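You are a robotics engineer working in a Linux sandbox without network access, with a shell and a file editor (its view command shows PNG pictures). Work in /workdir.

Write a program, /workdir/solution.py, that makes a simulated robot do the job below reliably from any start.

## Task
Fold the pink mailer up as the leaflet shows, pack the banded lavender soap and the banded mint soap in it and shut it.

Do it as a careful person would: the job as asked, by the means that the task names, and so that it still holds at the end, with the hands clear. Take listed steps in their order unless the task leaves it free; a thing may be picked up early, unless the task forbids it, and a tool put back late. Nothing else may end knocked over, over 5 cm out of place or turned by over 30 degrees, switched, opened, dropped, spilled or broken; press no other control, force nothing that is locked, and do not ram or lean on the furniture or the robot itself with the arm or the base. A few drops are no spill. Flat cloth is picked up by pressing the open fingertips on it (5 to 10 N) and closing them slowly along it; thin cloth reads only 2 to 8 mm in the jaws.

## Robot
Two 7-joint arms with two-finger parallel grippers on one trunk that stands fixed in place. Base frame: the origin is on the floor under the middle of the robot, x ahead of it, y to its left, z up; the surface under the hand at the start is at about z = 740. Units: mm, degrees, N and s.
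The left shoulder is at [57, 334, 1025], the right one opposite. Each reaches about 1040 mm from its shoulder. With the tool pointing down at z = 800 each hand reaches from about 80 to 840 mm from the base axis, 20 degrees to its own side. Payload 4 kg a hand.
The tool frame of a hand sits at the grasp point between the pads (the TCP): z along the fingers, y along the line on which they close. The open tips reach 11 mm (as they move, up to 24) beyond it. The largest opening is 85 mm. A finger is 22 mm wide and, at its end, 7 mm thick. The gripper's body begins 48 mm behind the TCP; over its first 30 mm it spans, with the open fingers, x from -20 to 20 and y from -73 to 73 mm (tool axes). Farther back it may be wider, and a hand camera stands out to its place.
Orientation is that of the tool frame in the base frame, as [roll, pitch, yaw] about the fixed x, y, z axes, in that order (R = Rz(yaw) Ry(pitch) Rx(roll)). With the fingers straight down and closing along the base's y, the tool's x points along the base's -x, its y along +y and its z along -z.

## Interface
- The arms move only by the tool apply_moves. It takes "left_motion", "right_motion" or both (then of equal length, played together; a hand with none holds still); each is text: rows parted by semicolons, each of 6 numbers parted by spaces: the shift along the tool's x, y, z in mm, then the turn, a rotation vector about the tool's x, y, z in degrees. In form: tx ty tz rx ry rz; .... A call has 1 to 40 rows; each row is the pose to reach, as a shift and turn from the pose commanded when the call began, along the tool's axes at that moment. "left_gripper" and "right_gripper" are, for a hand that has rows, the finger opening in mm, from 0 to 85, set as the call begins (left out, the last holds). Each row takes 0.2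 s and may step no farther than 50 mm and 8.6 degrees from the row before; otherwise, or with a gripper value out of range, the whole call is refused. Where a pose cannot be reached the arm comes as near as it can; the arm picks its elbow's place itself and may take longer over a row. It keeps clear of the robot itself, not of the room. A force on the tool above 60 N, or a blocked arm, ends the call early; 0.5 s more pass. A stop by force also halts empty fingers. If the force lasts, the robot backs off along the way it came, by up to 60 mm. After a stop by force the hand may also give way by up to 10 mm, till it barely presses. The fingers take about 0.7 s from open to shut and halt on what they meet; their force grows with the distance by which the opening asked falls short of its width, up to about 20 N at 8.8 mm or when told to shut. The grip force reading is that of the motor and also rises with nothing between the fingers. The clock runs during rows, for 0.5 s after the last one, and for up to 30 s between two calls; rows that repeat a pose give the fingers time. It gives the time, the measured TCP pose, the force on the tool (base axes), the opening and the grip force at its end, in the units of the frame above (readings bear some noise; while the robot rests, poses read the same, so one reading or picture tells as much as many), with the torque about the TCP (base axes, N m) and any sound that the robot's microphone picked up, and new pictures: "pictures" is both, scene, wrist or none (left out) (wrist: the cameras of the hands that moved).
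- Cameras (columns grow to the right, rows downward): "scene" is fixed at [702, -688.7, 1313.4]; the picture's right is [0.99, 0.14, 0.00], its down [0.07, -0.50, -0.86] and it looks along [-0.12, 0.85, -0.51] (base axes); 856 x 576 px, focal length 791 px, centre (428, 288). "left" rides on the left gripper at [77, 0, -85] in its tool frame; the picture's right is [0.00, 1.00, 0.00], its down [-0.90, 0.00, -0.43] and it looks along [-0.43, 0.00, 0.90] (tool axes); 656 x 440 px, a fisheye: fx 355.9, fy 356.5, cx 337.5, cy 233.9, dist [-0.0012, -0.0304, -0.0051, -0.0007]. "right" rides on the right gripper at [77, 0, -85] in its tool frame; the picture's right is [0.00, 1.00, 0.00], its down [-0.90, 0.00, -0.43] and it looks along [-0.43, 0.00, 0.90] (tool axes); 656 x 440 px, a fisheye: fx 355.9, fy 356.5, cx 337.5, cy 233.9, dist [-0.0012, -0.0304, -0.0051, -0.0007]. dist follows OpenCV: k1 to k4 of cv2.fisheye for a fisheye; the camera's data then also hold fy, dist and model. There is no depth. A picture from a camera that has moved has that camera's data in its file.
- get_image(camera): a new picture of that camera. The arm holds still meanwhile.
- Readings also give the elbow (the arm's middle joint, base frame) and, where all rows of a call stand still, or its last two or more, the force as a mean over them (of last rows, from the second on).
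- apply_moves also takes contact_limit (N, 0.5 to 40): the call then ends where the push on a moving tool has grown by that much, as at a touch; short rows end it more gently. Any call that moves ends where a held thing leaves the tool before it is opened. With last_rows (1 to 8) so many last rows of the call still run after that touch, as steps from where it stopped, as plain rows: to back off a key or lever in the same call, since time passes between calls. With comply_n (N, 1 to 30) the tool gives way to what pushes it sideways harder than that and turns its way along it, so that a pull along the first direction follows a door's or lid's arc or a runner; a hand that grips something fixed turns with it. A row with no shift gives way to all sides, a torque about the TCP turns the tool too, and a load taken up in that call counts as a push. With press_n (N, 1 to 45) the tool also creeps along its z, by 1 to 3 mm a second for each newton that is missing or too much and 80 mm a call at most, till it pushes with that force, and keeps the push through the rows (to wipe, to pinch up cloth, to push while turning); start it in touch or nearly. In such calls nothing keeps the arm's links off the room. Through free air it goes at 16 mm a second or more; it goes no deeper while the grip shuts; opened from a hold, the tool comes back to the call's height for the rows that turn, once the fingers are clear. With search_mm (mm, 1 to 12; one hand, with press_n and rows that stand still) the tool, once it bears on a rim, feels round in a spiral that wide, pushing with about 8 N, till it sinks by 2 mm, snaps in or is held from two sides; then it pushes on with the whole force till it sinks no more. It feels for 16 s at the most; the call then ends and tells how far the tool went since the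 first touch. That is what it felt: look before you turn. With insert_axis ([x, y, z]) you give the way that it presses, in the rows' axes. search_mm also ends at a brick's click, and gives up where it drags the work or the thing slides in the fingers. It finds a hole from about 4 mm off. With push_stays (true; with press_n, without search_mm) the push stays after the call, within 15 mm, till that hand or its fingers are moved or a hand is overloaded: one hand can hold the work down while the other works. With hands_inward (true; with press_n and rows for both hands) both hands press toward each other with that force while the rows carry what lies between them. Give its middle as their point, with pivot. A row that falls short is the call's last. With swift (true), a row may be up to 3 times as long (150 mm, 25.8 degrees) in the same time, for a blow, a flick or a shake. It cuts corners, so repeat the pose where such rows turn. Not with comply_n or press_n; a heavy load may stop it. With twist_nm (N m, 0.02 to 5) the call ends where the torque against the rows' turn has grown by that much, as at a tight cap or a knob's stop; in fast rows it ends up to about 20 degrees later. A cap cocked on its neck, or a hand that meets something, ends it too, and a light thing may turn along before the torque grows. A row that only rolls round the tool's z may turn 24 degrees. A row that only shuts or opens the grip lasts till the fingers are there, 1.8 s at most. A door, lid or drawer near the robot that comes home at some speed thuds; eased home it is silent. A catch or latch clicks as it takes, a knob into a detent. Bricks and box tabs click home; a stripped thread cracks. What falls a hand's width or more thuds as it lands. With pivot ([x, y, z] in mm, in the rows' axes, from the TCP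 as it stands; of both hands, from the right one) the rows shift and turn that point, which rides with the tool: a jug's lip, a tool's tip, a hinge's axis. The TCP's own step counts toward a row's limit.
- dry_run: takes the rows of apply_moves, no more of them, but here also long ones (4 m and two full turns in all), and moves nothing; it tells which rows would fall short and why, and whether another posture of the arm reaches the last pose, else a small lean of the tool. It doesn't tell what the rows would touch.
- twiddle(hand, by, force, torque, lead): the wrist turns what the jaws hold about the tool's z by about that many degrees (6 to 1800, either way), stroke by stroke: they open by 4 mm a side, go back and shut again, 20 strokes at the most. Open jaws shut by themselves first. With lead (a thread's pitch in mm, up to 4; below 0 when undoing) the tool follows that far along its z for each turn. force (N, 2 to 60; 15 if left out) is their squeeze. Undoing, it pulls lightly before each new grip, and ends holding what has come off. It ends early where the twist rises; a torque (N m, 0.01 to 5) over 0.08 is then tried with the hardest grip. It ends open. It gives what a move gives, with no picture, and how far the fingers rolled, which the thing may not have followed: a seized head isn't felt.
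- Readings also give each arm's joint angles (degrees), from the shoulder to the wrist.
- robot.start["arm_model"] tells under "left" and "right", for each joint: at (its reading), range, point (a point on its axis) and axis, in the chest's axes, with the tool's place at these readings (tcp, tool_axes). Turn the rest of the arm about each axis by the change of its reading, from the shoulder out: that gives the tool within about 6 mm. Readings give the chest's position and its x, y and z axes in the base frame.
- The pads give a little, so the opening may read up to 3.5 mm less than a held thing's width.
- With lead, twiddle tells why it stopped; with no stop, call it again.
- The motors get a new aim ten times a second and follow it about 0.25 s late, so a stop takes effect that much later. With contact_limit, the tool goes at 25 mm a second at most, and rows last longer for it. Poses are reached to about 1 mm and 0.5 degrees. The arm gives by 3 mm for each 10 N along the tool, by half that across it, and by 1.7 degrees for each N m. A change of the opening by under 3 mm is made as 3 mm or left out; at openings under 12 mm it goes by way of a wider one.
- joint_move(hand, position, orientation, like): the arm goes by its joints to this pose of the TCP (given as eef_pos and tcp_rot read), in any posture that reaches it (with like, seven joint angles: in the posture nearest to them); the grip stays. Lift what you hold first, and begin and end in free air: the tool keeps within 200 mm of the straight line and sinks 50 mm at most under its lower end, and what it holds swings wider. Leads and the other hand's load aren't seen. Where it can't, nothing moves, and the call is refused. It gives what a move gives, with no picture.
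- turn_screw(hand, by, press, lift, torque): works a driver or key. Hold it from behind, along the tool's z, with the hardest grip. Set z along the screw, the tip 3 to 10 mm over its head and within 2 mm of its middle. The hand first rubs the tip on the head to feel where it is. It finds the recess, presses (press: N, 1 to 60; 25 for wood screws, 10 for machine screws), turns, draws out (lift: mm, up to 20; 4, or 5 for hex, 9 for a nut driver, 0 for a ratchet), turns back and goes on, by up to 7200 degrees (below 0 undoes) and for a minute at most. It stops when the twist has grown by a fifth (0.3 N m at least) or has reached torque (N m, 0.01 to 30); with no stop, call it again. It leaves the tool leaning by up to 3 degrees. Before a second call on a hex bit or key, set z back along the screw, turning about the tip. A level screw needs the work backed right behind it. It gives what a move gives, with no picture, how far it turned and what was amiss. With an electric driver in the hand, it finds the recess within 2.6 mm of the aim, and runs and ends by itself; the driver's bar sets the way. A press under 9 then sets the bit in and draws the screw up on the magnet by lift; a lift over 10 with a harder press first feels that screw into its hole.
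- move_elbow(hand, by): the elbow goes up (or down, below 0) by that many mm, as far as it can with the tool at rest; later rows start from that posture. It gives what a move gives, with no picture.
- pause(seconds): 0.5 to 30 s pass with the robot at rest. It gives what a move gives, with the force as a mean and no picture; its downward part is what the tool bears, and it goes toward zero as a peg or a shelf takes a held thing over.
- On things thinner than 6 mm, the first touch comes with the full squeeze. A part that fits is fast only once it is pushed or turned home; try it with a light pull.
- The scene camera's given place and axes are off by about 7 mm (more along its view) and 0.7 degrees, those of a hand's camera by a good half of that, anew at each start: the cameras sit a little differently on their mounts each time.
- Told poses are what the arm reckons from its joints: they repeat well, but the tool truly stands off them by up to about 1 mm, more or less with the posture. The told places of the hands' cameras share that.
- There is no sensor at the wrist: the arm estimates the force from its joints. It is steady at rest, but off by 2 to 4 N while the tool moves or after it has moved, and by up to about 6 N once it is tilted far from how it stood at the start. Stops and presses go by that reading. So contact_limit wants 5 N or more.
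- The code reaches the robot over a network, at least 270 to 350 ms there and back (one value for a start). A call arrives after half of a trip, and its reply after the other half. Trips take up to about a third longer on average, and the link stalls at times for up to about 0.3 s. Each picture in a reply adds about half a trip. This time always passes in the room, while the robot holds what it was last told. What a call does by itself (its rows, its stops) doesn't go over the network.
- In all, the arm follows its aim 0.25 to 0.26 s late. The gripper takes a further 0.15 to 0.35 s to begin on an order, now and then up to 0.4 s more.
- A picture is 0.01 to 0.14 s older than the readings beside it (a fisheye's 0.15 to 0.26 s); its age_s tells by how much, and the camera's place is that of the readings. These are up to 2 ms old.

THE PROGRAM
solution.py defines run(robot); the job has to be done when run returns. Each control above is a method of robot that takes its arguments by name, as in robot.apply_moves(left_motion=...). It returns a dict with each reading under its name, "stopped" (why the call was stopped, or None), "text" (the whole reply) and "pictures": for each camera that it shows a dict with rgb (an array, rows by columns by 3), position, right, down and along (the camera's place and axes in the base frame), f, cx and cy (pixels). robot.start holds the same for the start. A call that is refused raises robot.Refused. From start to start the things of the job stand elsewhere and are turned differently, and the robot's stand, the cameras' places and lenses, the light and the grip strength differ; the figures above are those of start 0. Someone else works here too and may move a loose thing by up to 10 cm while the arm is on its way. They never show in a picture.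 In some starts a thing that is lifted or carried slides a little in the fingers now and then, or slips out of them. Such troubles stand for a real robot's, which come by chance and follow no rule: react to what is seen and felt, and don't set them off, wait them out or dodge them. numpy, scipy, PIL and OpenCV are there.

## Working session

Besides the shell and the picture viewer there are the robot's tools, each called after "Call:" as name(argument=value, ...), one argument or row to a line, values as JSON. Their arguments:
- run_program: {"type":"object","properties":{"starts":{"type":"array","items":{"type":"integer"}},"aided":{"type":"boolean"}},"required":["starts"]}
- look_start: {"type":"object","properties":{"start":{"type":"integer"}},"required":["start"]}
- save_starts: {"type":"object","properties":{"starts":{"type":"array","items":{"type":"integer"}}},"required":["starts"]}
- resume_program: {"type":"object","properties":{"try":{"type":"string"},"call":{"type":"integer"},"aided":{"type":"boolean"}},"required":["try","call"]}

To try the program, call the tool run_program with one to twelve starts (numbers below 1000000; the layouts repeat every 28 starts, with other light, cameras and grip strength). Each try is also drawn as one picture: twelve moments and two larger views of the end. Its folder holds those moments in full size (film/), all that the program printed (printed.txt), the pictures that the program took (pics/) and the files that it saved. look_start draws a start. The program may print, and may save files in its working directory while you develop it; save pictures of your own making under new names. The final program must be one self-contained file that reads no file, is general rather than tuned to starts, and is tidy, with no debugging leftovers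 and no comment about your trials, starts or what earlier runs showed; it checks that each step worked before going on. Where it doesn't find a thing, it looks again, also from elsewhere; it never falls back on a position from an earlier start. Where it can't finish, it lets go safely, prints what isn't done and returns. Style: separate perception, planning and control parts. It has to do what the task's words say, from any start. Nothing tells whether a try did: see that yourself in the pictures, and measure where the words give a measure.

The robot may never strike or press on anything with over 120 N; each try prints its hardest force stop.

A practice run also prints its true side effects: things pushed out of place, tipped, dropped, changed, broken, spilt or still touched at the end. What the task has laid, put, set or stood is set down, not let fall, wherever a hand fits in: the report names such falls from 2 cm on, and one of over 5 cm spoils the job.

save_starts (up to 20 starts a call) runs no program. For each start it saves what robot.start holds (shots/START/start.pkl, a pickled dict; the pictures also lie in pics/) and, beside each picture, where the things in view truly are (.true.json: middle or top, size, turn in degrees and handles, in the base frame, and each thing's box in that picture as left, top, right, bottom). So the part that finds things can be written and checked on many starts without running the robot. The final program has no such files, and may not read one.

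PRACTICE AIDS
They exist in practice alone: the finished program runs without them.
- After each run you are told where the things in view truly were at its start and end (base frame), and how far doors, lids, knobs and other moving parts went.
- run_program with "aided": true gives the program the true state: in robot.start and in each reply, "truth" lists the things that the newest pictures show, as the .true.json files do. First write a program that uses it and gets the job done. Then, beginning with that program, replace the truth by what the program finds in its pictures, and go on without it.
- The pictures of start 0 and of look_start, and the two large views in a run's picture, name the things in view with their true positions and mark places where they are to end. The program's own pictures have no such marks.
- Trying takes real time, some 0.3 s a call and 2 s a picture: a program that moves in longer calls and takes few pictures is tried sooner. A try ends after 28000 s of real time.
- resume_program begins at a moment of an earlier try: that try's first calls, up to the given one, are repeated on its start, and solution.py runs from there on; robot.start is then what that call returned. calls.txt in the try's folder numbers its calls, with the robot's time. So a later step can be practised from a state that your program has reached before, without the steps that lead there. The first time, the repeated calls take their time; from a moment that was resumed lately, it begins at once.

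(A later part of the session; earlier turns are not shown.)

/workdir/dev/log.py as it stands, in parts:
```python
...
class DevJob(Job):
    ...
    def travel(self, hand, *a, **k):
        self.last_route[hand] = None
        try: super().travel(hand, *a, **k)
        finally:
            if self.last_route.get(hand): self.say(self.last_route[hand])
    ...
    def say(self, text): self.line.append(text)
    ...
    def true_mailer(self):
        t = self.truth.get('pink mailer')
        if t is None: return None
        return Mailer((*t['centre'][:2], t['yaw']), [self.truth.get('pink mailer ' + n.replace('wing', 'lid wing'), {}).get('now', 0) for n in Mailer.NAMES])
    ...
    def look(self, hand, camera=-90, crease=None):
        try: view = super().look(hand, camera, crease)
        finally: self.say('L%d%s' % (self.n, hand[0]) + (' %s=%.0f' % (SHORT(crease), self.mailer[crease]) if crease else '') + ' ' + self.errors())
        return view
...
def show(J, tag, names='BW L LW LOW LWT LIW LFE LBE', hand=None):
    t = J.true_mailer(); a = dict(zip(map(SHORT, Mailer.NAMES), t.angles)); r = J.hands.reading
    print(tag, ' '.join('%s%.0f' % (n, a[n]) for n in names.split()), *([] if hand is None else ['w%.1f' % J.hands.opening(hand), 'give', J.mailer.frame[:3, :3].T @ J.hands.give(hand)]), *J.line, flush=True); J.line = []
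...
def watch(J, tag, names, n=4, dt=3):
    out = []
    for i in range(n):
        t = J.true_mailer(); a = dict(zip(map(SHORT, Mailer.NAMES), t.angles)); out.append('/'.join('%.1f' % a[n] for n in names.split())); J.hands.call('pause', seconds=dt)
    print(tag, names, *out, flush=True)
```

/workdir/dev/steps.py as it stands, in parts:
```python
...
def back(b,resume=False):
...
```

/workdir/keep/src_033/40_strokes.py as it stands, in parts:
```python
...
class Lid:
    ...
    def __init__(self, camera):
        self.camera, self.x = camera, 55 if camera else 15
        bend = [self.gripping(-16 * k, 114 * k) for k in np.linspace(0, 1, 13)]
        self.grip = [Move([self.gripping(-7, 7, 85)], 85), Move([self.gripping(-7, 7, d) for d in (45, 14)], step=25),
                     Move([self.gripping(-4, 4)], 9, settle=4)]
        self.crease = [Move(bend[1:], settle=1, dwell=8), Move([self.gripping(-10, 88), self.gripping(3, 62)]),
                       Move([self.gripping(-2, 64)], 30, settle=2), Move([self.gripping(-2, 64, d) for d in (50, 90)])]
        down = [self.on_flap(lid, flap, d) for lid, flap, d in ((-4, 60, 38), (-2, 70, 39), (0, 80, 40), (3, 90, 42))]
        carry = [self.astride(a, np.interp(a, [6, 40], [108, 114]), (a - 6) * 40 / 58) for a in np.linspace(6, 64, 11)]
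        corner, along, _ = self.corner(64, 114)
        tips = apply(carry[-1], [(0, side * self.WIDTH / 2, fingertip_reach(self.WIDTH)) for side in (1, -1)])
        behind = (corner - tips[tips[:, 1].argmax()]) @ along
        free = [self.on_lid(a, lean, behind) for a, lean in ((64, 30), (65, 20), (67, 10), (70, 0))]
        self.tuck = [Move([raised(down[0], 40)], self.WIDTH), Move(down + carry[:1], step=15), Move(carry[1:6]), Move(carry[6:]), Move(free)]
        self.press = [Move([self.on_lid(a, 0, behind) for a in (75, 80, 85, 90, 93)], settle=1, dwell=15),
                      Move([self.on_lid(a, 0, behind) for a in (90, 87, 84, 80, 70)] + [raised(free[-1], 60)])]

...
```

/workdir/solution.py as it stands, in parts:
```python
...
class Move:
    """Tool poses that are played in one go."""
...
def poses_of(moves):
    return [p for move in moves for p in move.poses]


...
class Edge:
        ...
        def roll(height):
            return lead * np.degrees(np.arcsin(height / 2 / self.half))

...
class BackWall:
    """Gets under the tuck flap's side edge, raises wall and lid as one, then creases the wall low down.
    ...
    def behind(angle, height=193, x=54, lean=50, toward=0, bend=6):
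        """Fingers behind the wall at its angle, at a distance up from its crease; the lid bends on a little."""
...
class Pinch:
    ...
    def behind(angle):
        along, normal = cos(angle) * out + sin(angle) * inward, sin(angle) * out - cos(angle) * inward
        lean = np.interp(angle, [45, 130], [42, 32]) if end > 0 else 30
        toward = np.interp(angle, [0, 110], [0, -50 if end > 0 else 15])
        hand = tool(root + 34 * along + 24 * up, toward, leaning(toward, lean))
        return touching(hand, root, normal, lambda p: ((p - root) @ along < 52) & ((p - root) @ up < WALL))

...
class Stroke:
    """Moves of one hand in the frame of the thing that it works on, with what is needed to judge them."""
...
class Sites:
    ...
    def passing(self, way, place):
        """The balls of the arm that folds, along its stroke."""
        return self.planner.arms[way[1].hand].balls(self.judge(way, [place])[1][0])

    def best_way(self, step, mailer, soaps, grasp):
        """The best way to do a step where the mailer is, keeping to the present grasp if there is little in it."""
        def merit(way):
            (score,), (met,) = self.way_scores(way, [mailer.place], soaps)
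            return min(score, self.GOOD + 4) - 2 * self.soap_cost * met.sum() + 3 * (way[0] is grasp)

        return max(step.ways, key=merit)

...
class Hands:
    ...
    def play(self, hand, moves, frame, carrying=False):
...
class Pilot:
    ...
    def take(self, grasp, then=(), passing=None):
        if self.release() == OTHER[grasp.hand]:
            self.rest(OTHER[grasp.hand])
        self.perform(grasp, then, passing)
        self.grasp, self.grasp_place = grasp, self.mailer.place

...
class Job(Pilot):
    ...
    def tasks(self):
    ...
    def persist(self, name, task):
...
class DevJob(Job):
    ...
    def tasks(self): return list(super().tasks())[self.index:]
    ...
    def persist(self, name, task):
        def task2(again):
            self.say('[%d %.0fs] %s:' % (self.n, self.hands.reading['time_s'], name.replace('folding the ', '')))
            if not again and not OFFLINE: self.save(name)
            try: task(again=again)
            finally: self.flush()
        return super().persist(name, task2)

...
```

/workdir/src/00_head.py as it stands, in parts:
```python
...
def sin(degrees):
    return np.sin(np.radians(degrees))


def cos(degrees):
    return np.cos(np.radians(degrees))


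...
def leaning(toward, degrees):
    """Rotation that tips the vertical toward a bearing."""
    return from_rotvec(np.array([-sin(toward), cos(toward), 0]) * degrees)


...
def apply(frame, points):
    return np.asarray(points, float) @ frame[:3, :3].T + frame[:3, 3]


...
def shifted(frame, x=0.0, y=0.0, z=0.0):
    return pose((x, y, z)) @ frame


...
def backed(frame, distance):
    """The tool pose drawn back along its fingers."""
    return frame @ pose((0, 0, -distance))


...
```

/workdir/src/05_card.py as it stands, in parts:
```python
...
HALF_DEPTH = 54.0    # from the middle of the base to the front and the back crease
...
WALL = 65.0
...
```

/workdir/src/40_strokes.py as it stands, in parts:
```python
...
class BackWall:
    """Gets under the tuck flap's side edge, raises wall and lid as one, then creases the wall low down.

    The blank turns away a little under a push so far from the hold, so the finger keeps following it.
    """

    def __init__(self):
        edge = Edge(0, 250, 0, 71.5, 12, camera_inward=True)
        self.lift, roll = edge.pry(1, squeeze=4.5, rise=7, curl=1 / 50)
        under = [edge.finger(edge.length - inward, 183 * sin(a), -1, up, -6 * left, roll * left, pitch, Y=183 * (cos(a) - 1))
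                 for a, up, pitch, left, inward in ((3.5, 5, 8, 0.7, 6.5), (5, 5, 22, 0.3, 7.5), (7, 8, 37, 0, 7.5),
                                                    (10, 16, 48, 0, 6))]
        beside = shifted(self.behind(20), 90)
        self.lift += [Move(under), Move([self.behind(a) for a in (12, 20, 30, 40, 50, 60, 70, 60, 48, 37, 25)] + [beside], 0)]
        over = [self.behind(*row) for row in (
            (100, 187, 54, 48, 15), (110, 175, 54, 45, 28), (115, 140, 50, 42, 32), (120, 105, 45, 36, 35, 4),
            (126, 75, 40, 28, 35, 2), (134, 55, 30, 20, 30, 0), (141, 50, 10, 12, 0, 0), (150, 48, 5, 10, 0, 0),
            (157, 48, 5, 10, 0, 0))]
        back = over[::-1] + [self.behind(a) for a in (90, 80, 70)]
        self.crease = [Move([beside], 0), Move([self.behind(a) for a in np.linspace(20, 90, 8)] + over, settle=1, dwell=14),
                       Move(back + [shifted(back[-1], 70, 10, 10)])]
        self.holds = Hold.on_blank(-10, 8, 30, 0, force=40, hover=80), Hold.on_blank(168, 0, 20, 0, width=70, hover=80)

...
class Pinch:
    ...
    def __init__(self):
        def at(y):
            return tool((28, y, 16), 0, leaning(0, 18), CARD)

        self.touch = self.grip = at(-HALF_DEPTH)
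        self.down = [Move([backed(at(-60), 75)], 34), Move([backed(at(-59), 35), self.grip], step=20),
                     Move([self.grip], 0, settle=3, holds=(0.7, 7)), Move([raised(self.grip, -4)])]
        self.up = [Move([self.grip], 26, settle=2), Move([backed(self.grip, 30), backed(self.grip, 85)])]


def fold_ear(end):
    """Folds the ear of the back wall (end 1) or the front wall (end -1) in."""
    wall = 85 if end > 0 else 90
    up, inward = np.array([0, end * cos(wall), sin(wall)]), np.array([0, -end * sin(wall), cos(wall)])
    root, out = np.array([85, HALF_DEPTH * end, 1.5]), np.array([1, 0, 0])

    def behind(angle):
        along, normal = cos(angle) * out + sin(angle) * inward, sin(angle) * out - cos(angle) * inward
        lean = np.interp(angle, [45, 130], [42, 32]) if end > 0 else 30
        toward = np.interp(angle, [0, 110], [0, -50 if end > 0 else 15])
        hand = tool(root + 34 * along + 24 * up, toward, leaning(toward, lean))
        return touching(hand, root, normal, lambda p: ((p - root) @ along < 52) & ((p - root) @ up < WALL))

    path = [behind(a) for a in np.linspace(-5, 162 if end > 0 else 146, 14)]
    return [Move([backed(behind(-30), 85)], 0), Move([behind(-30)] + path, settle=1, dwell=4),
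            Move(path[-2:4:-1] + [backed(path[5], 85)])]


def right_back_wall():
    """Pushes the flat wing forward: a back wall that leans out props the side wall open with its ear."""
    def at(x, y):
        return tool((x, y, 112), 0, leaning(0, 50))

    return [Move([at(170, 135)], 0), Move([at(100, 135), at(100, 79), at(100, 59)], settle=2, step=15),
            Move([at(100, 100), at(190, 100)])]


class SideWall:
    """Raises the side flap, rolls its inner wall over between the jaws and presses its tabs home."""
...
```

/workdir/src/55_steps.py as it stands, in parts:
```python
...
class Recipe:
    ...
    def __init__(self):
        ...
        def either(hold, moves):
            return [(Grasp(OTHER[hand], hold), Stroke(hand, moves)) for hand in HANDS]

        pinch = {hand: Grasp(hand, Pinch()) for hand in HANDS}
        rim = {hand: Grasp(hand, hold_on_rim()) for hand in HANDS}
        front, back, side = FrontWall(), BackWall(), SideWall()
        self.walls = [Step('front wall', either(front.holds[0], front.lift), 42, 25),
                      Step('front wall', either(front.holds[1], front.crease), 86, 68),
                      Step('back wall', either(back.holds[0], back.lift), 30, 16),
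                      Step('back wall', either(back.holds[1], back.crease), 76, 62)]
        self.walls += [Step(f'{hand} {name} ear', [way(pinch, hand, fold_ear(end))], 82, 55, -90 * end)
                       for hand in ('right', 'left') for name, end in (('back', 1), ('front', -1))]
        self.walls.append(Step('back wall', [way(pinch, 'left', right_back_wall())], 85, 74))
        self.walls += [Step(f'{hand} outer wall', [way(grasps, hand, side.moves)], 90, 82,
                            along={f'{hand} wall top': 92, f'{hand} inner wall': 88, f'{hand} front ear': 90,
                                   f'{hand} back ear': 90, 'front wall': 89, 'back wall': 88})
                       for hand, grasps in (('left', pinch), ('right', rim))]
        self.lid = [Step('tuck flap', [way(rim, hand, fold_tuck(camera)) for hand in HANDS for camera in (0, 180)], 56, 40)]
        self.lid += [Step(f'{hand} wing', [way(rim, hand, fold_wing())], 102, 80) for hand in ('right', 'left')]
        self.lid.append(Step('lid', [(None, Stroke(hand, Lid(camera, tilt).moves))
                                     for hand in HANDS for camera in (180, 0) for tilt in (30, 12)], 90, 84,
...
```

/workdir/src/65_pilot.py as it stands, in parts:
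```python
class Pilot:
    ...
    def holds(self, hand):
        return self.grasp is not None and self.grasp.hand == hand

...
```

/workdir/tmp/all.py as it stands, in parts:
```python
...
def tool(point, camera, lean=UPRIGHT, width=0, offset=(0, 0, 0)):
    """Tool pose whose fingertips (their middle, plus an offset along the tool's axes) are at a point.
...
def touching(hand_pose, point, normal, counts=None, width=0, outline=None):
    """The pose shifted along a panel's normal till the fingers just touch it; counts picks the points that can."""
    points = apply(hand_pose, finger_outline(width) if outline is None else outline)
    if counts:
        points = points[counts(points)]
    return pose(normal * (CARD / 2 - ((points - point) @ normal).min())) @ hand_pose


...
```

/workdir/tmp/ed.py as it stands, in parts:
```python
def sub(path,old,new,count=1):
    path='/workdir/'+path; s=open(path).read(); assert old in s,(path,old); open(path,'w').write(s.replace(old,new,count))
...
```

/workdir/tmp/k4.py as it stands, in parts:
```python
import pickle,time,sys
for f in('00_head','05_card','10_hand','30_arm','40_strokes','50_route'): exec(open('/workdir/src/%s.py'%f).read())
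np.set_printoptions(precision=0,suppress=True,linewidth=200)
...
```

Call:
resume_program(
  try="045_start245",
  call=127,
  aided=true,
)

```text
start 245: the program ran to its end; ended at 419 s after 10 calls; force stops 0; side effects: mailer left inner is still touched; picture: runs/050_start245/film.png
truly, at the start (base frame, mm): pink mailer middle [558.0, 363.0, 741.0], turned 9.0 degrees; banded lavender soap middle [343.0, 551.0, 749.0], turned 10.0 degrees; pink mailer inside top [558.0, 367.0, 743.0], turned 9.0 degrees; banded mint soap middle [870.0, 585.0, 749.0], turned -133.0 degrees; pink mailer left back ear middle [438.0, 430.0, 741.0], turned to 0.0 degrees (shut 90.0, open 0.0); pink mailer left lid wing middle [432.0, 517.0, 741.0], turned to 0.0 degrees (shut 90.0, open 0.0); pink mailer left outer wall middle [439.0, 344.0, 741.0], turned to -0.0 degrees (shut 90.0, open 0.0); pink mailer left wall top middle [403.0, 339.0, 741.0], turned to 0.0 degrees (shut 90.0, open 0.0); pink mailer left inner wall middle [369.0, 333.0, 741.0], turned to 0.0 degrees (shut 90.0, open 0.0); pink mailer back wall middle [545.0, 448.0, 741.0], turned to -0.0 degrees (shut 90.0, open 0.0); pink mailer left front ear middle [464.0, 262.0, 741.0], turned to -0.0 degrees (shut 90.0, open 0.0); pink mailer lid middle [532.0, 532.0, 741.0], turned to -0.0 degrees (shut 90.0, open 0.0); pink mailer tuck flap middle [520.0, 612.0, 741.0], turned to -0.0 degrees (shut 90.0, open 0.0); pink mailer front wall middle [572.0, 277.0, 741.0], turned to 0.0 degrees (shut 90.0, open 0.0); pink mailer right back ear middle [653.0, 463.0, 741.0], turned to 0.0 degrees (shut 90.0, open 0.0); pink mailer right lid wing middle [632.0, 548.0, 741.0], turned to 0.0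 degrees (shut 90.0, open 0.0)
truly, at the end (base frame, mm): pink mailer middle [404.0, 333.0, 742.0], turned -94.0 degrees; banded lavender soap middle [320.0, 679.0, 749.0], turned -127.0 degrees; pink mailer inside top [408.0, 332.0, 743.0], turned -94.0 degrees; banded mint soap middle [870.0, 585.0, 749.0], turned -133.0 degrees; pink mailer left wall top middle [415.0, 489.0, 741.0], turned to -0.6 degrees (shut 90.0, open 0.0); pink mailer left inner wall middle [417.0, 524.0, 741.0], turned to 0.7 degrees (shut 90.0, open 0.0); pink mailer left outer wall middle [413.0, 453.0, 741.0], turned to -0.0 degrees (shut 90.0, open 0.0); pink mailer left front ear middle [352.0, 445.0, 772.0], turned to -0.9 degrees (shut 90.0, open 0.0); pink mailer left back ear middle [494.0, 436.0, 754.0], turned to 0.8 degrees (shut 90.0, open 0.0); pink mailer left lid wing middle [572.0, 422.0, 789.0], turned to 0.1 degrees (shut 90.0, open 0.0); pink mailer front wall middle [345.0, 337.0, 773.0], turned to 79.7 degrees (shut 90.0, open 0.0); pink mailer back wall middle [488.0, 327.0, 755.0], turned to 23.6 degrees (shut 90.0, open 0.0); pink mailer lid middle [566.0, 322.0, 789.0], turned to 0.2 degrees (shut 90.0, open 0.0); pink mailer right front ear middle [337.0, 228.0, 772.0], turned to -0.8 degrees (shut 90.0, open 0.0); pink mailer right back ear middle [479.0, 218.0, 754.0], turned to 0.3 degrees (shut 90.0, open 0.0); pink mailer right outer wall middle [396.0, 212.0, 742.0], turned to 0.2 degrees (shut 90.0, open 0.0)
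truly, parts that move: pink mailer left back ear turns from 90 (shut) to 0 (open) degrees: 0 at the start, 0 to 0.8 on the way, 0.8 at the end; pink mailer left lid wing turns from 90 (shut) to 0 (open) degrees: 0 at the start, 0 to 0.1 on the way, 0.1 at the end; pink mailer left outer wall turns from 90 (shut) to 0 (open) degrees: -0 at the start, -0 to -0 on the way, -0 at the end; pink mailer left wall top turns from 90 (shut) to 0 (open) degrees: 0 at the start, -0.6 to 0.5 on the way, -0.6 at the end; pink mailer left inner wall turns from 90 (shut) to 0 (open) degrees: 0 at the start, -0.1 to 0.7 on the way, 0.7 at the end; pink mailer back wall turns from 90 (shut) to 0 (open) degrees: -0 at the start, -0 to 24.9 on the way, 23.6 at the end; pink mailer left front ear turns from 90 (shut) to 0 (open) degrees: -0 at the start, -0.9 to -0 on the way, -0.9 at the end; pink mailer lid turns from 90 (shut) to 0 (open) degrees: -0 at the start, -0 to 0.6 on the way, 0.2 at the end
G129l L137r e(1.0 0.8 0.3) rtr-60(a-16 sw-12)
ile "solution.py", line 2159, in experiment
    go(s.hand,[Move([edge.finger(68, 85)], 20),Move([edge.push(a) for a in np.linspace(65,150,9)],settle=1),Move([edge.push(150)],dwell=3)]
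    ~~^^^^^^^^^^^^^^^^^^^^^^^^^^^^^^^^^^^^^^^^^^^^^^^^^^^^^^^^^^^^^^^^^^^^^^^^^^^^^^^^^^^^^^^^^^^^^^^^^^^^^^^^^^^^^^^^^^^^^^^^^^^^^^^^^^^^^
       +[Move([edge.push(a)],dwell=d) for a,d in((156,0),(156,4),(162,0),(162,4),(162,10))]+[Move([edge.push(a) for a in np.linspace(150, 65, 8)] + [edge.finger(48, 85)])],'FW RFE LFE','f')
       ^^^^^^^^^^^^^^^^^^^^^^^^^^^^^^^^^^^^^^^^^^^^^^^^^^^^^^^^^^^^^^^^^^^^^^^^^^^^^^^^^^^^^^^^^^^^^^^^^^^^^^^^^^^^^^^^^^^^^^^^^^^^^^^^^^^^^^^^^^^^^^^^^^^^^^^^^^^^^^^^^^^^^^^^^^^^^^^^^^^^^^
  File "solution.py", line 2155, in go
    s=Stroke(hand,moves); F=J.mailer.frame; J.travel(hand, [F @ p for p in poses_of(s.moves)])
                                            ~~~~~~~~^^^^^^^^^^^^^^^^^^^^^^^^^^^^^^^^^^^^^^^^^^
  File "solution.py", line 2071, in travel
    try: super().travel(hand, *a, **k)
         ~~~~~~~~~~~~~~^^^^^^^^^^^^^^^
  File "solution.py", line 1702, in travel
    raise Trouble(f'the {hand} arm has no free way')
<run_path>.Trouble: the right arm has no free way

FW80 BW24 L0 TF0 LOW-0 LWT-1 LIW1 LFE-1 LBE1 LW0 ROW0 RWT-0 RIW-0 RFE-1 RBE0 RW0
calls 137 sim 417 real 42 {'apply_moves': [7, 22], 'joint_move': [1, 10]}
```

```bash
cd /workdir && cat >> dev/log.py <<'E'
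def go(J, hand, moves, names, tag):
    s = Stroke(hand, moves); F = J.mailer.frame; H = J.hands; J.travel(hand, [F @ p for p in poses_of(s.moves)])
    for i, m in enumerate(s.moves):
        H.play(hand, [m], F); J.say('F%s' % (F[:3, :3].T @ H.reading[hand + '_force']).round()); show(J, '%s%d' % (tag, i), names, hand)
E
cat > tmp/x5.py <<'E'
def experiment(J):
    W=J.recipe.walls; H=J.hands
    g,s=J.sites.best_way(W[3],J.mailer,[],None)
    J.take(g,passing=J.sites.passing((g,s),J.mailer.place)); J.look(s.hand)
    B=BackWall(); b=lambda a:B.behind(a,48,5,10,0,0)
    go(J,s.hand,B.crease[:1]+[replace(B.crease[1],dwell=0)]+[Move([b(a)],dwell=d) for a,d in((157,4),(163,0),(163,5),(169,0),(169,5),(169,10),(169,20))]+B.crease[2:],'BW L FW RBE LBE','b')
    watch(J,'end','BW FW',2); print(J.true_mailer().place)
E
./mk runs/045_start245/state_127.pkl tmp/x5.py && python -c "import ast;ast.parse(open('solution.py').read())" && echo ok
```

```text
ok
```

Call:
resume_program(
  try="045_start245",
  call=127,
  aided=true,
)

```text
start 245: the program ran to its end; ended at 500 s after 28 calls; force stops 0; side effects: mailer left inner is still touched; picture: runs/051_start245/film.png
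truly, at the start (base frame, mm): pink mailer middle [558.0, 363.0, 741.0], turned 9.0 degrees; banded lavender soap middle [343.0, 551.0, 749.0], turned 10.0 degrees; pink mailer inside top [558.0, 367.0, 743.0], turned 9.0 degrees; banded mint soap middle [870.0, 585.0, 749.0], turned -133.0 degrees; pink mailer left back ear middle [438.0, 430.0, 741.0], turned to 0.0 degrees (shut 90.0, open 0.0); pink mailer left lid wing middle [432.0, 517.0, 741.0], turned to 0.0 degrees (shut 90.0, open 0.0); pink mailer left outer wall middle [439.0, 344.0, 741.0], turned to -0.0 degrees (shut 90.0, open 0.0); pink mailer left wall top middle [403.0, 339.0, 741.0], turned to 0.0 degrees (shut 90.0, open 0.0); pink mailer left inner wall middle [369.0, 333.0, 741.0], turned to 0.0 degrees (shut 90.0, open 0.0); pink mailer back wall middle [545.0, 448.0, 741.0], turned to -0.0 degrees (shut 90.0, open 0.0); pink mailer left front ear middle [464.0, 262.0, 741.0], turned to -0.0 degrees (shut 90.0, open 0.0); pink mailer lid middle [532.0, 532.0, 741.0], turned to -0.0 degrees (shut 90.0, open 0.0); pink mailer tuck flap middle [520.0, 612.0, 741.0], turned to -0.0 degrees (shut 90.0, open 0.0); pink mailer front wall middle [572.0, 277.0, 741.0], turned to 0.0 degrees (shut 90.0, open 0.0); pink mailer right back ear middle [653.0, 463.0, 741.0], turned to 0.0 degrees (shut 90.0, open 0.0); pink mailer right lid wing middle [632.0, 548.0, 741.0], turned to 0.0 degrees (shut 90.0, open 0.0)
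truly, at the end (base frame, mm): pink mailer middle [404.0, 333.0, 742.0], turned -94.0 degrees; banded lavender soap middle [320.0, 679.0, 749.0], turned -127.0 degrees; pink mailer inside top [408.0, 333.0, 743.0], turned -94.0 degrees; banded mint soap middle [870.0, 585.0, 749.0], turned -133.0 degrees; pink mailer left wall top middle [415.0, 489.0, 741.0], turned to -0.9 degrees (shut 90.0, open 0.0); pink mailer left inner wall middle [417.0, 525.0, 741.0], turned to 1.0 degrees (shut 90.0, open 0.0); pink mailer left outer wall middle [412.0, 454.0, 742.0], turned to -0.0 degrees (shut 90.0, open 0.0); pink mailer left back ear middle [475.0, 433.0, 774.0], turned to -33.6 degrees (shut 90.0, open 0.0); pink mailer left front ear middle [345.0, 446.0, 770.0], turned to -0.8 degrees (shut 90.0, open 0.0); pink mailer left lid wing middle [453.0, 431.0, 858.0], turned to 0.1 degrees (shut 90.0, open 0.0); pink mailer right lid wing middle [439.0, 229.0, 858.0], turned to 0.1 degrees (shut 90.0, open 0.0); pink mailer tuck flap middle [437.0, 331.0, 939.0], turned to 1.1 degrees (shut 90.0, open 0.0); pink mailer back wall middle [454.0, 329.0, 774.0], turned to 95.3 degrees (shut 90.0, open 0.0); pink mailer front wall middle [337.0, 338.0, 771.0], turned to 65.9 degrees (shut 90.0, open 0.0); pink mailer right back ear middle [460.0, 224.0, 774.0], turned to -33.6 degrees (shut 90.0, open 0.0); pink mailer lid middle [446.0, 330.0, 858.0], turned to 0.4 degrees (shut 90.0, open 0.0)
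truly, parts that move: pink mailer left back ear turns from 90 (shut) to 0 (open) degrees: 0 at the start, -60.3 to 0.8 on the way, -33.6 at the end; pink mailer left lid wing turns from 90 (shut) to 0 (open) degrees: 0 at the start, 0 to 0.1 on the way, 0.1 at the end; pink mailer left outer wall turns from 90 (shut) to 0 (open) degrees: -0 at the start, -0 to -0 on the way, -0 at the end; pink mailer left wall top turns from 90 (shut) to 0 (open) degrees: 0 at the start, -0.9 to 0.5 on the way, -0.9 at the end; pink mailer left inner wall turns from 90 (shut) to 0 (open) degrees: 0 at the start, -0.1 to 1 on the way, 1 at the end; pink mailer back wall turns from 90 (shut) to 0 (open) degrees: -0 at the start, -0 to 156.7 on the way, 95.3 at the end; pink mailer left front ear turns from 90 (shut) to 0 (open) degrees: -0 at the start, -0.9 to -0 on the way, -0.8 at the end; pink mailer lid turns from 90 (shut) to 0 (open) degrees: -0 at the start, -2.8 to 1.5 on the way, 0.4 at the end
b0 BW23 L0 FW80 RBE0 LBE1 w0.0 give [ 0.3  0.  -0.1] G129l L137r e(0.9 0.5 0.2) F[-1.  1.  1.]
b1 BW140 L2 FW80 RBE-5 LBE-5 w0.0 give [2.2 7.5 8.9] F[ 6.  5. 11.]
b2 BW144 L2 FW80 RBE-18 LBE-18 w0.0 give [2.  4.8 5.6] F[4. 3. 8.]
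b3 BW146 L2 FW80 RBE-19 LBE-19 w0.0 give [1.5 6.8 9.8] F[ 5.  4. 12.]
b4 BW148 L2 FW80 RBE-28 LBE-28 w0.0 give [1.4 5.8 7.8] F[ 5.  4. 10.]
b5 BW149 L2 FW80 RBE-29 LBE-29 w0.0 give [ 1.5  7.2 12.9] F[ 6.  5. 15.]
b6 BW153 L-1 FW74 RBE-46 LBE-46 w0.0 give [1.  5.5 9.9] F[ 5.  4. 12.]
b7 BW156 L-3 FW68 RBE-58 LBE-58 w0.0 give [0.8 4.4 7.6] F[ 4.  4. 10.]
b8 BW157 L-3 FW66 RBE-60 LBE-60 w0.0 give [0.5 4.1 7.1] F[3. 4. 9.]
b9 BW95 L0 FW66 RBE-34 LBE-34 w0.0 give [-0.1 -0.3 -0.2] F[-1.  2.  1.]
end BW FW 95.3/65.9 95.3/65.9
[404. 333. -94.]
FW66 BW95 L0 TF1 LOW-0 LWT-1 LIW1 LFE-1 LBE-34 LW0 ROW0 RWT-0 RIW-0 RFE-1 RBE-34 RW0
calls 155 sim 500 real 201 {'apply_moves': [18, 47], 'joint_move': [1, 10], 'pause': [7, 57]}
```

```bash
cd /workdir && cat tmp/env.py; sed -n 1,40p src/30_arm.py; cat > tmp/g1.py <<'E'
exec(open('/workdir/tmp/env.py').read())
S=SideWall()
cam=np.array([(x,y,z) for x in(66,99) for y in(-14,14) for z in(-84,-118)]+[(x,y,z) for x in(30,82) for y in(-46,46) for z in(-140,-168)])
for i,m in enumerate(S.roll+S.close+S.seat):
    for p in m.poses:
        q=apply(p,cam); k=q[:8,1].argmax(); j=8+q[8:,1].argmax(); print(i,'cam',q[k].round(),'xmin %.0f'%q[:8,0].min(),'module',q[j].round(),'xmin %.0f'%q[8:,0].min())
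E
python tmp/g1.py | tail -32
```

```text
import os; os.environ['OMP_NUM_THREADS']=os.environ['OPENBLAS_NUM_THREADS']='1'
exec(open('/workdir/tmp/t2.py').read().split("if __name__")[0])
def setup(s):
    if glob.glob('/workdir/runs/*_start%d/survey.pkl'%s): S,T,C,V,m,tp,_=surveyed(s)
    else:
        S=start(s); T=truth(s); C={c:Camera(c) for c in S['pictures']}; V=[View(p,C[c]) for c,p in S['pictures'].items()]
        t=T['pink mailer']; m=Mailer([*t['centre'][:2],t['yaw']]); m,_,_=fit_mailer(V,m,list(C.values()))
    soaps=[np.array([*T['banded %s soap'%n]['centre'][:2],T['banded %s soap'%n]['yaw']-90]) for n in SOAPS]
    return S,T,Room(V,m),m,soaps

# ======================================================================================== planning

# Balls that cover the hand with its camera and plug: x, y, z in the tool's frame, and radius.
HAND_BALLS = np.array([(0, 22, -5, 28), (0, -22, -5, 28), (0, 35, -60, 32), (0, -35, -60, 32), (0, 0, -110, 42),
                       (0, 0, -160, 46), (82, 0, -100, 26), (56, 25, -154, 32), (56, -25, -154, 32),
                       (-44, 0, -106, 22), (0, 0, -210, 46)], float)
# Balls along the arm: between which two joints, how far along, and radius.
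ARM_BALLS = ((5, 6, 0.5, 46), (5, 6, 0, 52), (3, 5, 0.8, 48), (3, 5, 0.6, 48), (3, 5, 0.4, 48), (3, 5, 0.2, 50),
             (3, 5, 0, 60), (1, 3, 0.8, 52), (1, 3, 0.6, 52), (1, 3, 0.4, 52))
RADII = np.r_[HAND_BALLS[:, 3], [ball[3] for ball in ARM_BALLS]]


class Arm:
    """Kinematics of one arm. Every method takes many postures at once."""

    LEVER = 300.0  # mm that count as much as one radian

    def __init__(self, start, hand):
        model = start['arm_model'][hand]
        chest = pose(start['chest position'], np.array(start['chest axes']).T)
        self.reading = np.array(model['at'])
        low, high = np.array(model['range']).T
        # The elbow is kept bent, and the wrist is never turned over: it takes a wide swing to turn it back.
        self.low = np.maximum(low, (-180, -180, -180, 15, -150, -55, -180))
        self.high = np.minimum(high, (180, 180, 180, 180, 150, 180, 180))
        self.points = apply(chest, model['point'])
        self.axes = np.array(model['axis']) @ chest[:3, :3].T
        self.axes /= np.linalg.norm(self.axes, axis=1, keepdims=True)
        self.cross = np.cross(np.eye(3), self.axes[:, None])
        self.tool = chest @ pose(model['tcp'], from_rotvec(to_rotvec(np.array(model['tool_axes']).T)))
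        straight, points, axes = self.forward(np.zeros((1, 7)))
        self.senses = np.sign(axes[0].sum(1))
        self.straight_tool = straight[0, :3, :3]
        self.shoulder = np.r_[points[0, 0, :2], points[0, 1, 2]]
        self.upper, self.fore, self.hand = np.diff(np.r_[points[0, [1, 3, 5], 2], straight[0, 2, 3]])

    def forward(self, joints):
        """Tool poses, joint points and joint axes."""
        count = len(joints)
0 cam [153.  14. 234.] xmin 153 module [242.  46. 233.] xmin 202
0 cam [136.  14. 242.] xmin 136 module [225.  46. 241.] xmin 185
0 cam [117.  14. 249.] xmin 117 module [206.  46. 247.] xmin 166
0 cam [ 83.  14. 250.] xmin 83 module [171.  46. 261.] xmin 127
0 cam [105.  62. 241.] xmin 88 module [163.  68. 273.] xmin 107
0 cam [165.  73. 216.] xmin 141 module [221.  48. 243.] xmin 141
1 cam [172.  74. 211.] xmin 147 module [227.  50. 238.] xmin 148
1 cam [177.  75. 208.] xmin 153 module [233.  51. 235.] xmin 153
1 cam [182.  77. 203.] xmin 158 module [238.  52. 230.] xmin 158
1 cam [184.  77. 202.] xmin 159 module [239.  52. 229.] xmin 160
2 cam [162.  75. 209.] xmin 137 module [215.  49. 241.] xmin 132
2 cam [153.  75. 206.] xmin 128 module [206.  49. 238.] xmin 123
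2 cam [145.  75. 201.] xmin 120 module [198.  49. 232.] xmin 115
2 cam [139.  75. 194.] xmin 114 module [192.  49. 225.] xmin 108
2 cam [135.  75. 185.] xmin 109 module [187.  49. 217.] xmin 104
2 cam [133.  75. 176.] xmin 107 module [185.  49. 208.] xmin 102
2 cam [116.  69. 167.] xmin 90 module [164.  41. 205.] xmin 76
2 cam [ 98.  68. 162.] xmin 71 module [139.  39. 206.] xmin 48
2 cam [ 54.  68. 154.] xmin 54 module [ 22.  37. 204.] xmin 22
2 cam [ 54.  68. 148.] xmin 54 module [ 22.  37. 198.] xmin 22
3 cam [ 64.  68. 150.] xmin 64 module [ 32.  37. 200.] xmin 32
4 cam [ 71.  68. 150.] xmin 71 module [ 39.  37. 200.] xmin 39
5 cam [ 71.  68. 150.] xmin 71 module [ 39.  37. 200.] xmin 39
6 cam [ 71.  48. 223.] xmin 71 module [ 39.  17. 273.] xmin 39
7 cam [ 69.  61. 215.] xmin 69 module [ 37.  30. 265.] xmin 37
8 cam [ 69.  61. 203.] xmin 69 module [ 37.  30. 253.] xmin 37
8 cam [ 69.  61. 198.] xmin 69 module [ 37.  30. 248.] xmin 37
8 cam [ 69.  61. 194.] xmin 69 module [ 37.  30. 244.] xmin 37
8 cam [ 69.  61. 190.] xmin 69 module [ 37.  30. 240.] xmin 37
8 cam [ 69.  61. 186.] xmin 69 module [ 37.  30. 236.] xmin 37
9 cam [ 69.  61. 197.] xmin 69 module [ 37.  30. 247.] xmin 37
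9 cam [ 69.  61. 227.] xmin 69 module [ 37.  30. 277.] xmin 37
```

```bash
cd /workdir && cat tmp/ed.py; cat > tmp/e.py <<'E'
exec(open('/workdir/tmp/ed.py').read())
sub('40_strokes','''(150, 48, 5, 10, 0, 0),
            (157, 48, 5, 10, 0, 0))]''','''(150, 48, 5, 10, 0, 0),
            (160, 48, 5, 10, 0, 0), (170, 48, 5, 10, 0, 0))]''')
sub('40_strokes','settle=1, dwell=14)','settle=1, dwell=8)')
sub('40_strokes','''    The blank turns away a little under a push so far from the hold, so the finger keeps following it.
''','''    The blank turns away a little under a push so far from the hold, so the finger keeps following it.
    The wall is creased very far: if it leant out later, its ears would prop the side walls open.
''')
sub('40_strokes','''[Move([backed(at(-60), 75)], 34), Move([backed(at(-59), 35), self.grip], step=20),''','''[Move([backed(at(-64), 75)], 46), Move([backed(at(-63), 35), self.grip], step=20),''')
sub('40_strokes','''    wall = 85 if end > 0 else 90
    up, inward = np.array([0, end * cos(wall), sin(wall)]), np.array([0, -end * sin(wall), cos(wall)])
    root, out = np.array([85, HALF_DEPTH * end, 1.5]), np.array([1, 0, 0])
''','''    root, out, inward = np.array([85, HALF_DEPTH * end, 1.5]), np.array([1, 0, 0]), np.array([0, -end, 0])
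''')
sub('40_strokes','''        hand = tool(root + 34 * along + 24 * up, toward, leaning(toward, lean))
        return touching(hand, root, normal, lambda p: ((p - root) @ along < 52) & ((p - root) @ up < WALL))
''','''        hand = tool(root + 34 * along + (0, 0, 17 if end > 0 else 24), toward, leaning(toward, lean))
        return touching(hand, root, normal, lambda p: ((p - root) @ along < 52) & (p[:, 2] < WALL))
''')
sub('40_strokes','''    path = [behind(a) for a in np.linspace(-5, 162 if end > 0 else 146, 14)]
    return [Move([backed(behind(-30), 85)], 0), Move([behind(-30)] + path, settle=1, dwell=4),''','''    path = [behind(a) for a in np.linspace(-5, 154 if end > 0 else 146, 14)]
    first = shifted(path[0], y=40) if end > 0 else behind(-30)
    return [Move([backed(first, 85)], 0), Move([first] + path, settle=1, dwell=4),''')
sub('40_strokes','at(100, 79), at(100, 59)]','at(100, 79), at(100, 48)]')
sub('55_steps','''either(back.holds[1], back.crease), 76, 62)]''','''either(back.holds[1], back.crease), 92, 80,
                           along={'front wall': 72, 'left back ear': -28, 'right back ear': -28})]''')
sub('55_steps','''82, 55, -90 * end)''','''82, 55, -90 * end,
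                            along={'front wall': 90})''')
sub('55_steps',"right_back_wall())], 85, 74))","right_back_wall())], 91, 84))")
E
python tmp/e.py; grep -n "at(100" src/40_strokes.py
```

```text
def sub(path,old,new,count=1):
    path='/workdir/'+path; s=open(path).read(); assert old in s,(path,old); open(path,'w').write(s.replace(old,new,count))
def cut(path,first,last,new):
    path='/workdir/'+path; s=open(path).read(); a=s.index(first); b=s.index(last,a) if last else len(s); open(path,'w').write(s[:a]+new+s[b:])
171:    return [Move([at(170, 135)], 0), Move([at(100, 135), at(100, 79), at(100, 59)], settle=2, step=15),
172:            Move([at(100, 100), at(190, 100)])]Traceback (most recent call last):
  File "/workdir/tmp/e.py", line 2, in <module>
    sub('40_strokes','''(150, 48, 5, 10, 0, 0),
    ~~~^^^^^^^^^^^^^^^^^^^^^^^^^^^^^^^^^^^^^^^^
                (157, 48, 5, 10, 0, 0))]''','''(150, 48, 5, 10, 0, 0),
                ^^^^^^^^^^^^^^^^^^^^^^^^^^^^^^^^^^^^^^^^^^^^^^^^^^^^^^
                (160, 48, 5, 10, 0, 0), (170, 48, 5, 10, 0, 0))]''')
                ^^^^^^^^^^^^^^^^^^^^^^^^^^^^^^^^^^^^^^^^^^^^^^^^^^^^
  File "<string>", line 2, in sub
FileNotFoundError: [Errno 2] No such file or directory: '/workdir/40_strokes'
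```

```bash
cd /workdir && cat > tmp/ed.py <<'E'
def _p(path): return '/workdir/'+path if '/' in path else '/workdir/src/%s.py'%path
def sub(path,old,new,count=1):
    path=_p(path); s=open(path).read(); assert old in s,(path,old); open(path,'w').write(s.replace(old,new,count))
def cut(path,first,last,new):
    path=_p(path); s=open(path).read(); a=s.index(first); b=s.index(last,a) if last else len(s); open(path,'w').write(s[:a]+new+s[b:])
E
sed -i "s/at(100, 48)/at(100, 62)/" tmp/e.py && python tmp/e.py && cat > tmp/x6.py <<'E'
def experiment(J):
    T=J.tasks()
    for name,task in T[:6]:
        J.persist(name,task); show(J,'   =','BW L FW RBE LBE RFE LFE')
    S=SideWall(); r=S.roll[2].poses
    go(J,'left',S.lift+S.roll[:2]+[Move(r[:3]),Move(r[3:6]),Move(r[6:8]),Move(r[8:])]+S.close+S.seat,'BW L LW FW LOW LWT LIW LFE LBE','s')
    print(J.true_mailer().place, J.mailer.place)
E
./mk runs/045_start245/state_127.pkl tmp/x6.py && python -c "import ast;ast.parse(open('solution.py').read())" && echo ok
```

```text
ok
```

Call:
resume_program(
  try="045_start245",
  call=127,
  aided=true,
)

```text
start 245: the program ran to its end; ended at 856 s after 152 calls; force stops 0; side effects: mailer front is still touched; picture: runs/052_start245/film.png
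truly, at the start (base frame, mm): pink mailer middle [558.0, 363.0, 741.0], turned 9.0 degrees; banded lavender soap middle [343.0, 551.0, 749.0], turned 10.0 degrees; pink mailer inside top [558.0, 367.0, 743.0], turned 9.0 degrees; banded mint soap middle [870.0, 585.0, 749.0], turned -133.0 degrees; pink mailer left back ear middle [438.0, 430.0, 741.0], turned to 0.0 degrees (shut 90.0, open 0.0); pink mailer left lid wing middle [432.0, 517.0, 741.0], turned to 0.0 degrees (shut 90.0, open 0.0); pink mailer left outer wall middle [439.0, 344.0, 741.0], turned to -0.0 degrees (shut 90.0, open 0.0); pink mailer left wall top middle [403.0, 339.0, 741.0], turned to 0.0 degrees (shut 90.0, open 0.0); pink mailer left inner wall middle [369.0, 333.0, 741.0], turned to 0.0 degrees (shut 90.0, open 0.0); pink mailer back wall middle [545.0, 448.0, 741.0], turned to -0.0 degrees (shut 90.0, open 0.0); pink mailer left front ear middle [464.0, 262.0, 741.0], turned to -0.0 degrees (shut 90.0, open 0.0); pink mailer lid middle [532.0, 532.0, 741.0], turned to -0.0 degrees (shut 90.0, open 0.0); pink mailer tuck flap middle [520.0, 612.0, 741.0], turned to -0.0 degrees (shut 90.0, open 0.0); pink mailer front wall middle [572.0, 277.0, 741.0], turned to 0.0 degrees (shut 90.0, open 0.0); pink mailer right back ear middle [653.0, 463.0, 741.0], turned to 0.0 degrees (shut 90.0, open 0.0); pink mailer right lid wing middle [632.0, 548.0, 741.0], turned to 0.0 degrees (shut 90.0, open 0.0)
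truly, at the end (base frame, mm): pink mailer middle [442.0, 328.0, 742.0], turned -90.0 degrees; banded lavender soap middle [320.0, 679.0, 749.0], turned -127.0 degrees; pink mailer inside top [446.0, 328.0, 743.0], turned -90.0 degrees; banded mint soap middle [870.0, 585.0, 749.0], turned -133.0 degrees; pink mailer front wall middle [387.0, 328.0, 774.0], turned to 89.8 degrees (shut 90.0, open 0.0); pink mailer left wall top middle [442.0, 413.0, 806.0], turned to 95.0 degrees (shut 90.0, open 0.0); pink mailer right front ear middle [411.0, 239.0, 773.0], turned to 81.1 degrees (shut 90.0, open 0.0); pink mailer left lid wing middle [499.0, 429.0, 859.0], turned to 1.1 degrees (shut 90.0, open 0.0); pink mailer left outer wall middle [442.0, 416.0, 774.0], turned to 89.6 degrees (shut 90.0, open 0.0); pink mailer left inner wall middle [442.0, 410.0, 774.0], turned to 85.4 degrees (shut 90.0, open 0.0); pink mailer left front ear middle [412.0, 413.0, 773.0], turned to 89.5 degrees (shut 90.0, open 0.0); pink mailer left back ear middle [473.0, 413.0, 773.0], turned to 89.5 degrees (shut 90.0, open 0.0); pink mailer right back ear middle [473.0, 240.0, 774.0], turned to 84.0 degrees (shut 90.0, open 0.0); pink mailer right outer wall middle [441.0, 207.0, 742.0], turned to 0.1 degrees (shut 90.0, open 0.0); pink mailer lid middle [499.0, 328.0, 859.0], turned to 0.6 degrees (shut 90.0, open 0.0); pink mailer back wall middle [497.0, 328.0, 774.0], turned to 87.8 degrees (shut 90.0, open 0.0)
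truly, parts that move: pink mailer left back ear turns from 90 (shut) to 0 (open) degrees: 0 at the start, -43.8 to 147.7 on the way, 89.5 at the end; pink mailer left lid wing turns from 90 (shut) to 0 (open) degrees: 0 at the start, 0 to 8 on the way, 1.1 at the end; pink mailer left outer wall turns from 90 (shut) to 0 (open) degrees: -0 at the start, -0 to 90.4 on the way, 89.6 at the end; pink mailer left wall top turns from 90 (shut) to 0 (open) degrees: 0 at the start, -0.9 to 95 on the way, 95 at the end; pink mailer left inner wall turns from 90 (shut) to 0 (open) degrees: 0 at the start, -0.1 to 109.7 on the way, 85.4 at the end; pink mailer back wall turns from 90 (shut) to 0 (open) degrees: -0 at the start, -0 to 152.5 on the way, 87.8 at the end; pink mailer left front ear turns from 90 (shut) to 0 (open) degrees: -0 at the start, -0.9 to 142.7 on the way, 89.5 at the end; pink mailer lid turns from 90 (shut) to 0 (open) degrees: -0 at the start, -0.4 to 4.2 on the way, 0.6 at the end
90/81 LBE-28/-20
   = BW81 L0 FW90 RBE84 LBE-20 RFE81 LFE-1
[196 624s] left back ear: G199r L208l e(0.5 -0.5 -0.2) BW90/81 LBE-28/-20 S208l L219l LBE=83 e(1.1 -0.7 -0.3) BW90/82
   = BW82 L0 FW90 RBE84 LBE85 RFE81 LFE-1
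[219 695s] left front ear: S219l L228l LFE=82 e(-0.3 -0.6 -0.2) BW90/81
   = BW81 L0 FW90 RBE84 LBE85 RFE81 LFE83
[228 724s] back wall: S228l L237l BW=84 e(0.7 -0.7 -0.2)
Trouble in folding the back wall: it stands at 84 degrees
[239 756s] back wall: L242l BW=83 e(0.8 -1.3 -0.3) FW90/80 G242r L250l e(0.6 -0.8 -0.3) S250l L260l BW=88 e(0.9 -0.9 -0.2)
   = BW88 L1 FW90 RBE84 LBE85 RFE81 LFE82
s0 BW85 L1 LW1 FW90 LOW0 LWT-1 LIW1 LFE82 LBE85 w11.5 give [ 0.8 -0.2 -0.5] F[ 3. -1.  0.]
s1 BW85 L1 LW1 FW90 LOW0 LWT-0 LIW1 LFE82 LBE85 w12.0 give [-3.7  0.3  1. ] F[-5.  1.  2.]
s2 BW85 L1 LW1 FW90 LOW2 LWT1 LIW1 LFE82 LBE85 w11.5 give [-3.1  0.5  0.9] F[-3.  1.  0.]
s3 BW85 L1 LW1 FW90 LOW10 LWT7 LIW7 LFE82 LBE85 w11.5 give [-0.1  0.2  0.3] F[-2. -0. -1.]
s4 BW84 L1 LW1 FW90 LOW86 LWT4 LIW3 LFE89 LBE89 w0.0 give [-0.1 -0.2 -0.5] STOP[266] stopped in row 10 (left hand): the held thing left the tool; the comma F[ 0. -0. -0.]
s5 BW84 L1 LW1 FW90 LOW86 LWT4 LIW3 LFE89 LBE89 w44.4 give [-0.5 -0.5 -0.6] F[ 4. -0.  2.]
s6 BW84 L1 LW1 FW90 LOW90 LWT28 LIW13 LFE90 LBE90 w44.9 give [-0.7 -0.3  0.3] F[-2.  1.  3.]
s7 BW84 L1 LW1 FW90 LOW90 LWT76 LIW12 LFE90 LBE90 w44.9 give [-0.1 -0.3  0.5] F[0. 0. 4.]
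s8 BW84 L1 LW1 FW90 LOW90 LWT93 LIW35 LFE90 LBE90 w44.9 give [-0.2 -0.3  0.4] F[ 1. -0.  3.]
s9 BW85 L1 LW1 FW90 LOW90 LWT94 LIW50 LFE90 LBE90 w43.9 give [-0.8 -0.3  0.6] F[ 1. -1.  4.]
s10 BW85 L1 LW1 FW90 LOW90 LWT95 LIW67 LFE90 LBE90 w25.5 give [-0.4 -0.1 -0.7] F[ 2. -0. -0.]
s11 BW85 L1 LW1 FW90 LOW90 LWT70 LIW110 LFE90 LBE90 w9.7 give [-1.6  0.2  1.5] F[-0. -2.  5.]
s12 BW85 L1 LW1 FW90 LOW90 LWT78 LIW102 LFE90 LBE90 w24.4 give [-1.3  0.1  1.5] F[ 2.  1. -0.]
s13 BW85 L1 LW1 FW90 LOW90 LWT78 LIW101 LFE90 LBE90 w24.4 give [ 0.1 -0.4  0.1] F[ 2.  1. -1.]
s14 BW85 L1 LW1 FW90 LOW90 LWT78 LIW101 LFE90 LBE90 w0.0 give [-0.3 -0.1 -0.5] F[ 2. -0.  1.]
s15 BW88 L1 LW1 FW90 LOW90 LWT95 LIW85 LFE90 LBE90 w0.0 give [ 0.1 -0.6 13.2] heard:click, click F[ 5. -6. 34.]
s16 BW88 L1 LW1 FW90 LOW90 LWT95 LIW85 LFE90 LBE90 w0.0 give [-0.5 -0.8 -0.8] F[1. 0. 0.]
[442. 328. -90.] [441.1 327.1 -90.2]
FW90 BW88 L1 TF1 LOW90 LWT95 LIW85 LFE90 LBE90 LW1 ROW0 RWT-0 RIW-0 RFE81 RBE84 RW0
calls 279 sim 855 real 948 {'apply_moves': [99, 281], 'joint_move': [20, 164], 'pause': [5, 29]}
```

```bash
cd /workdir && head -8 runs/052_start245/printed.txt | cut -c1-330
```

```text
[127 387s] back wall: G129l L137r e(0.9 0.8 0.3) S137r L146r BW=90 e(0.3 -0.4 0.1) LBE-28/-20 RBE-28/-20
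   = BW90 L1 FW74 RBE-20 LBE-20 RFE-1 LFE-1
[146 454s] right back ear: STOP[147] stopped in row 3 (left hand): the held thing left the tool; the comman G149r L157l e(0.3 0.8 0.2) FW72/90 LBE-28/-20 RBE-28/-20 slider [406. 333. -94.]>[440. 330. -90.] L162l e(0.3 -1.0 -0.2) FW72/90 BW90/82 LBE-28/-20 RBE-28/-20 G166l L175r e(-0.2 -0.7 -0.0) FW72/90 BW90/82 LBE-28/-20 RBE-28
   = BW81 L0 FW90 RBE84 LBE-20 RFE-1 LFE-1
[186 591s] right front ear: S186r L196r RFE=82 e(-0.1 -1.0 -0.2) BW90/81 LBE-28/-20
   = BW81 L0 FW90 RBE84 LBE-20 RFE81 LFE-1
[196 624s] left back ear: G199r L208l e(0.5 -0.5 -0.2) BW90/81 LBE-28/-20 S208l L219l LBE=83 e(1.1 -0.7 -0.3) BW90/82
   = BW82 L0 FW90 RBE84 LBE85 RFE81 LFE-1
```

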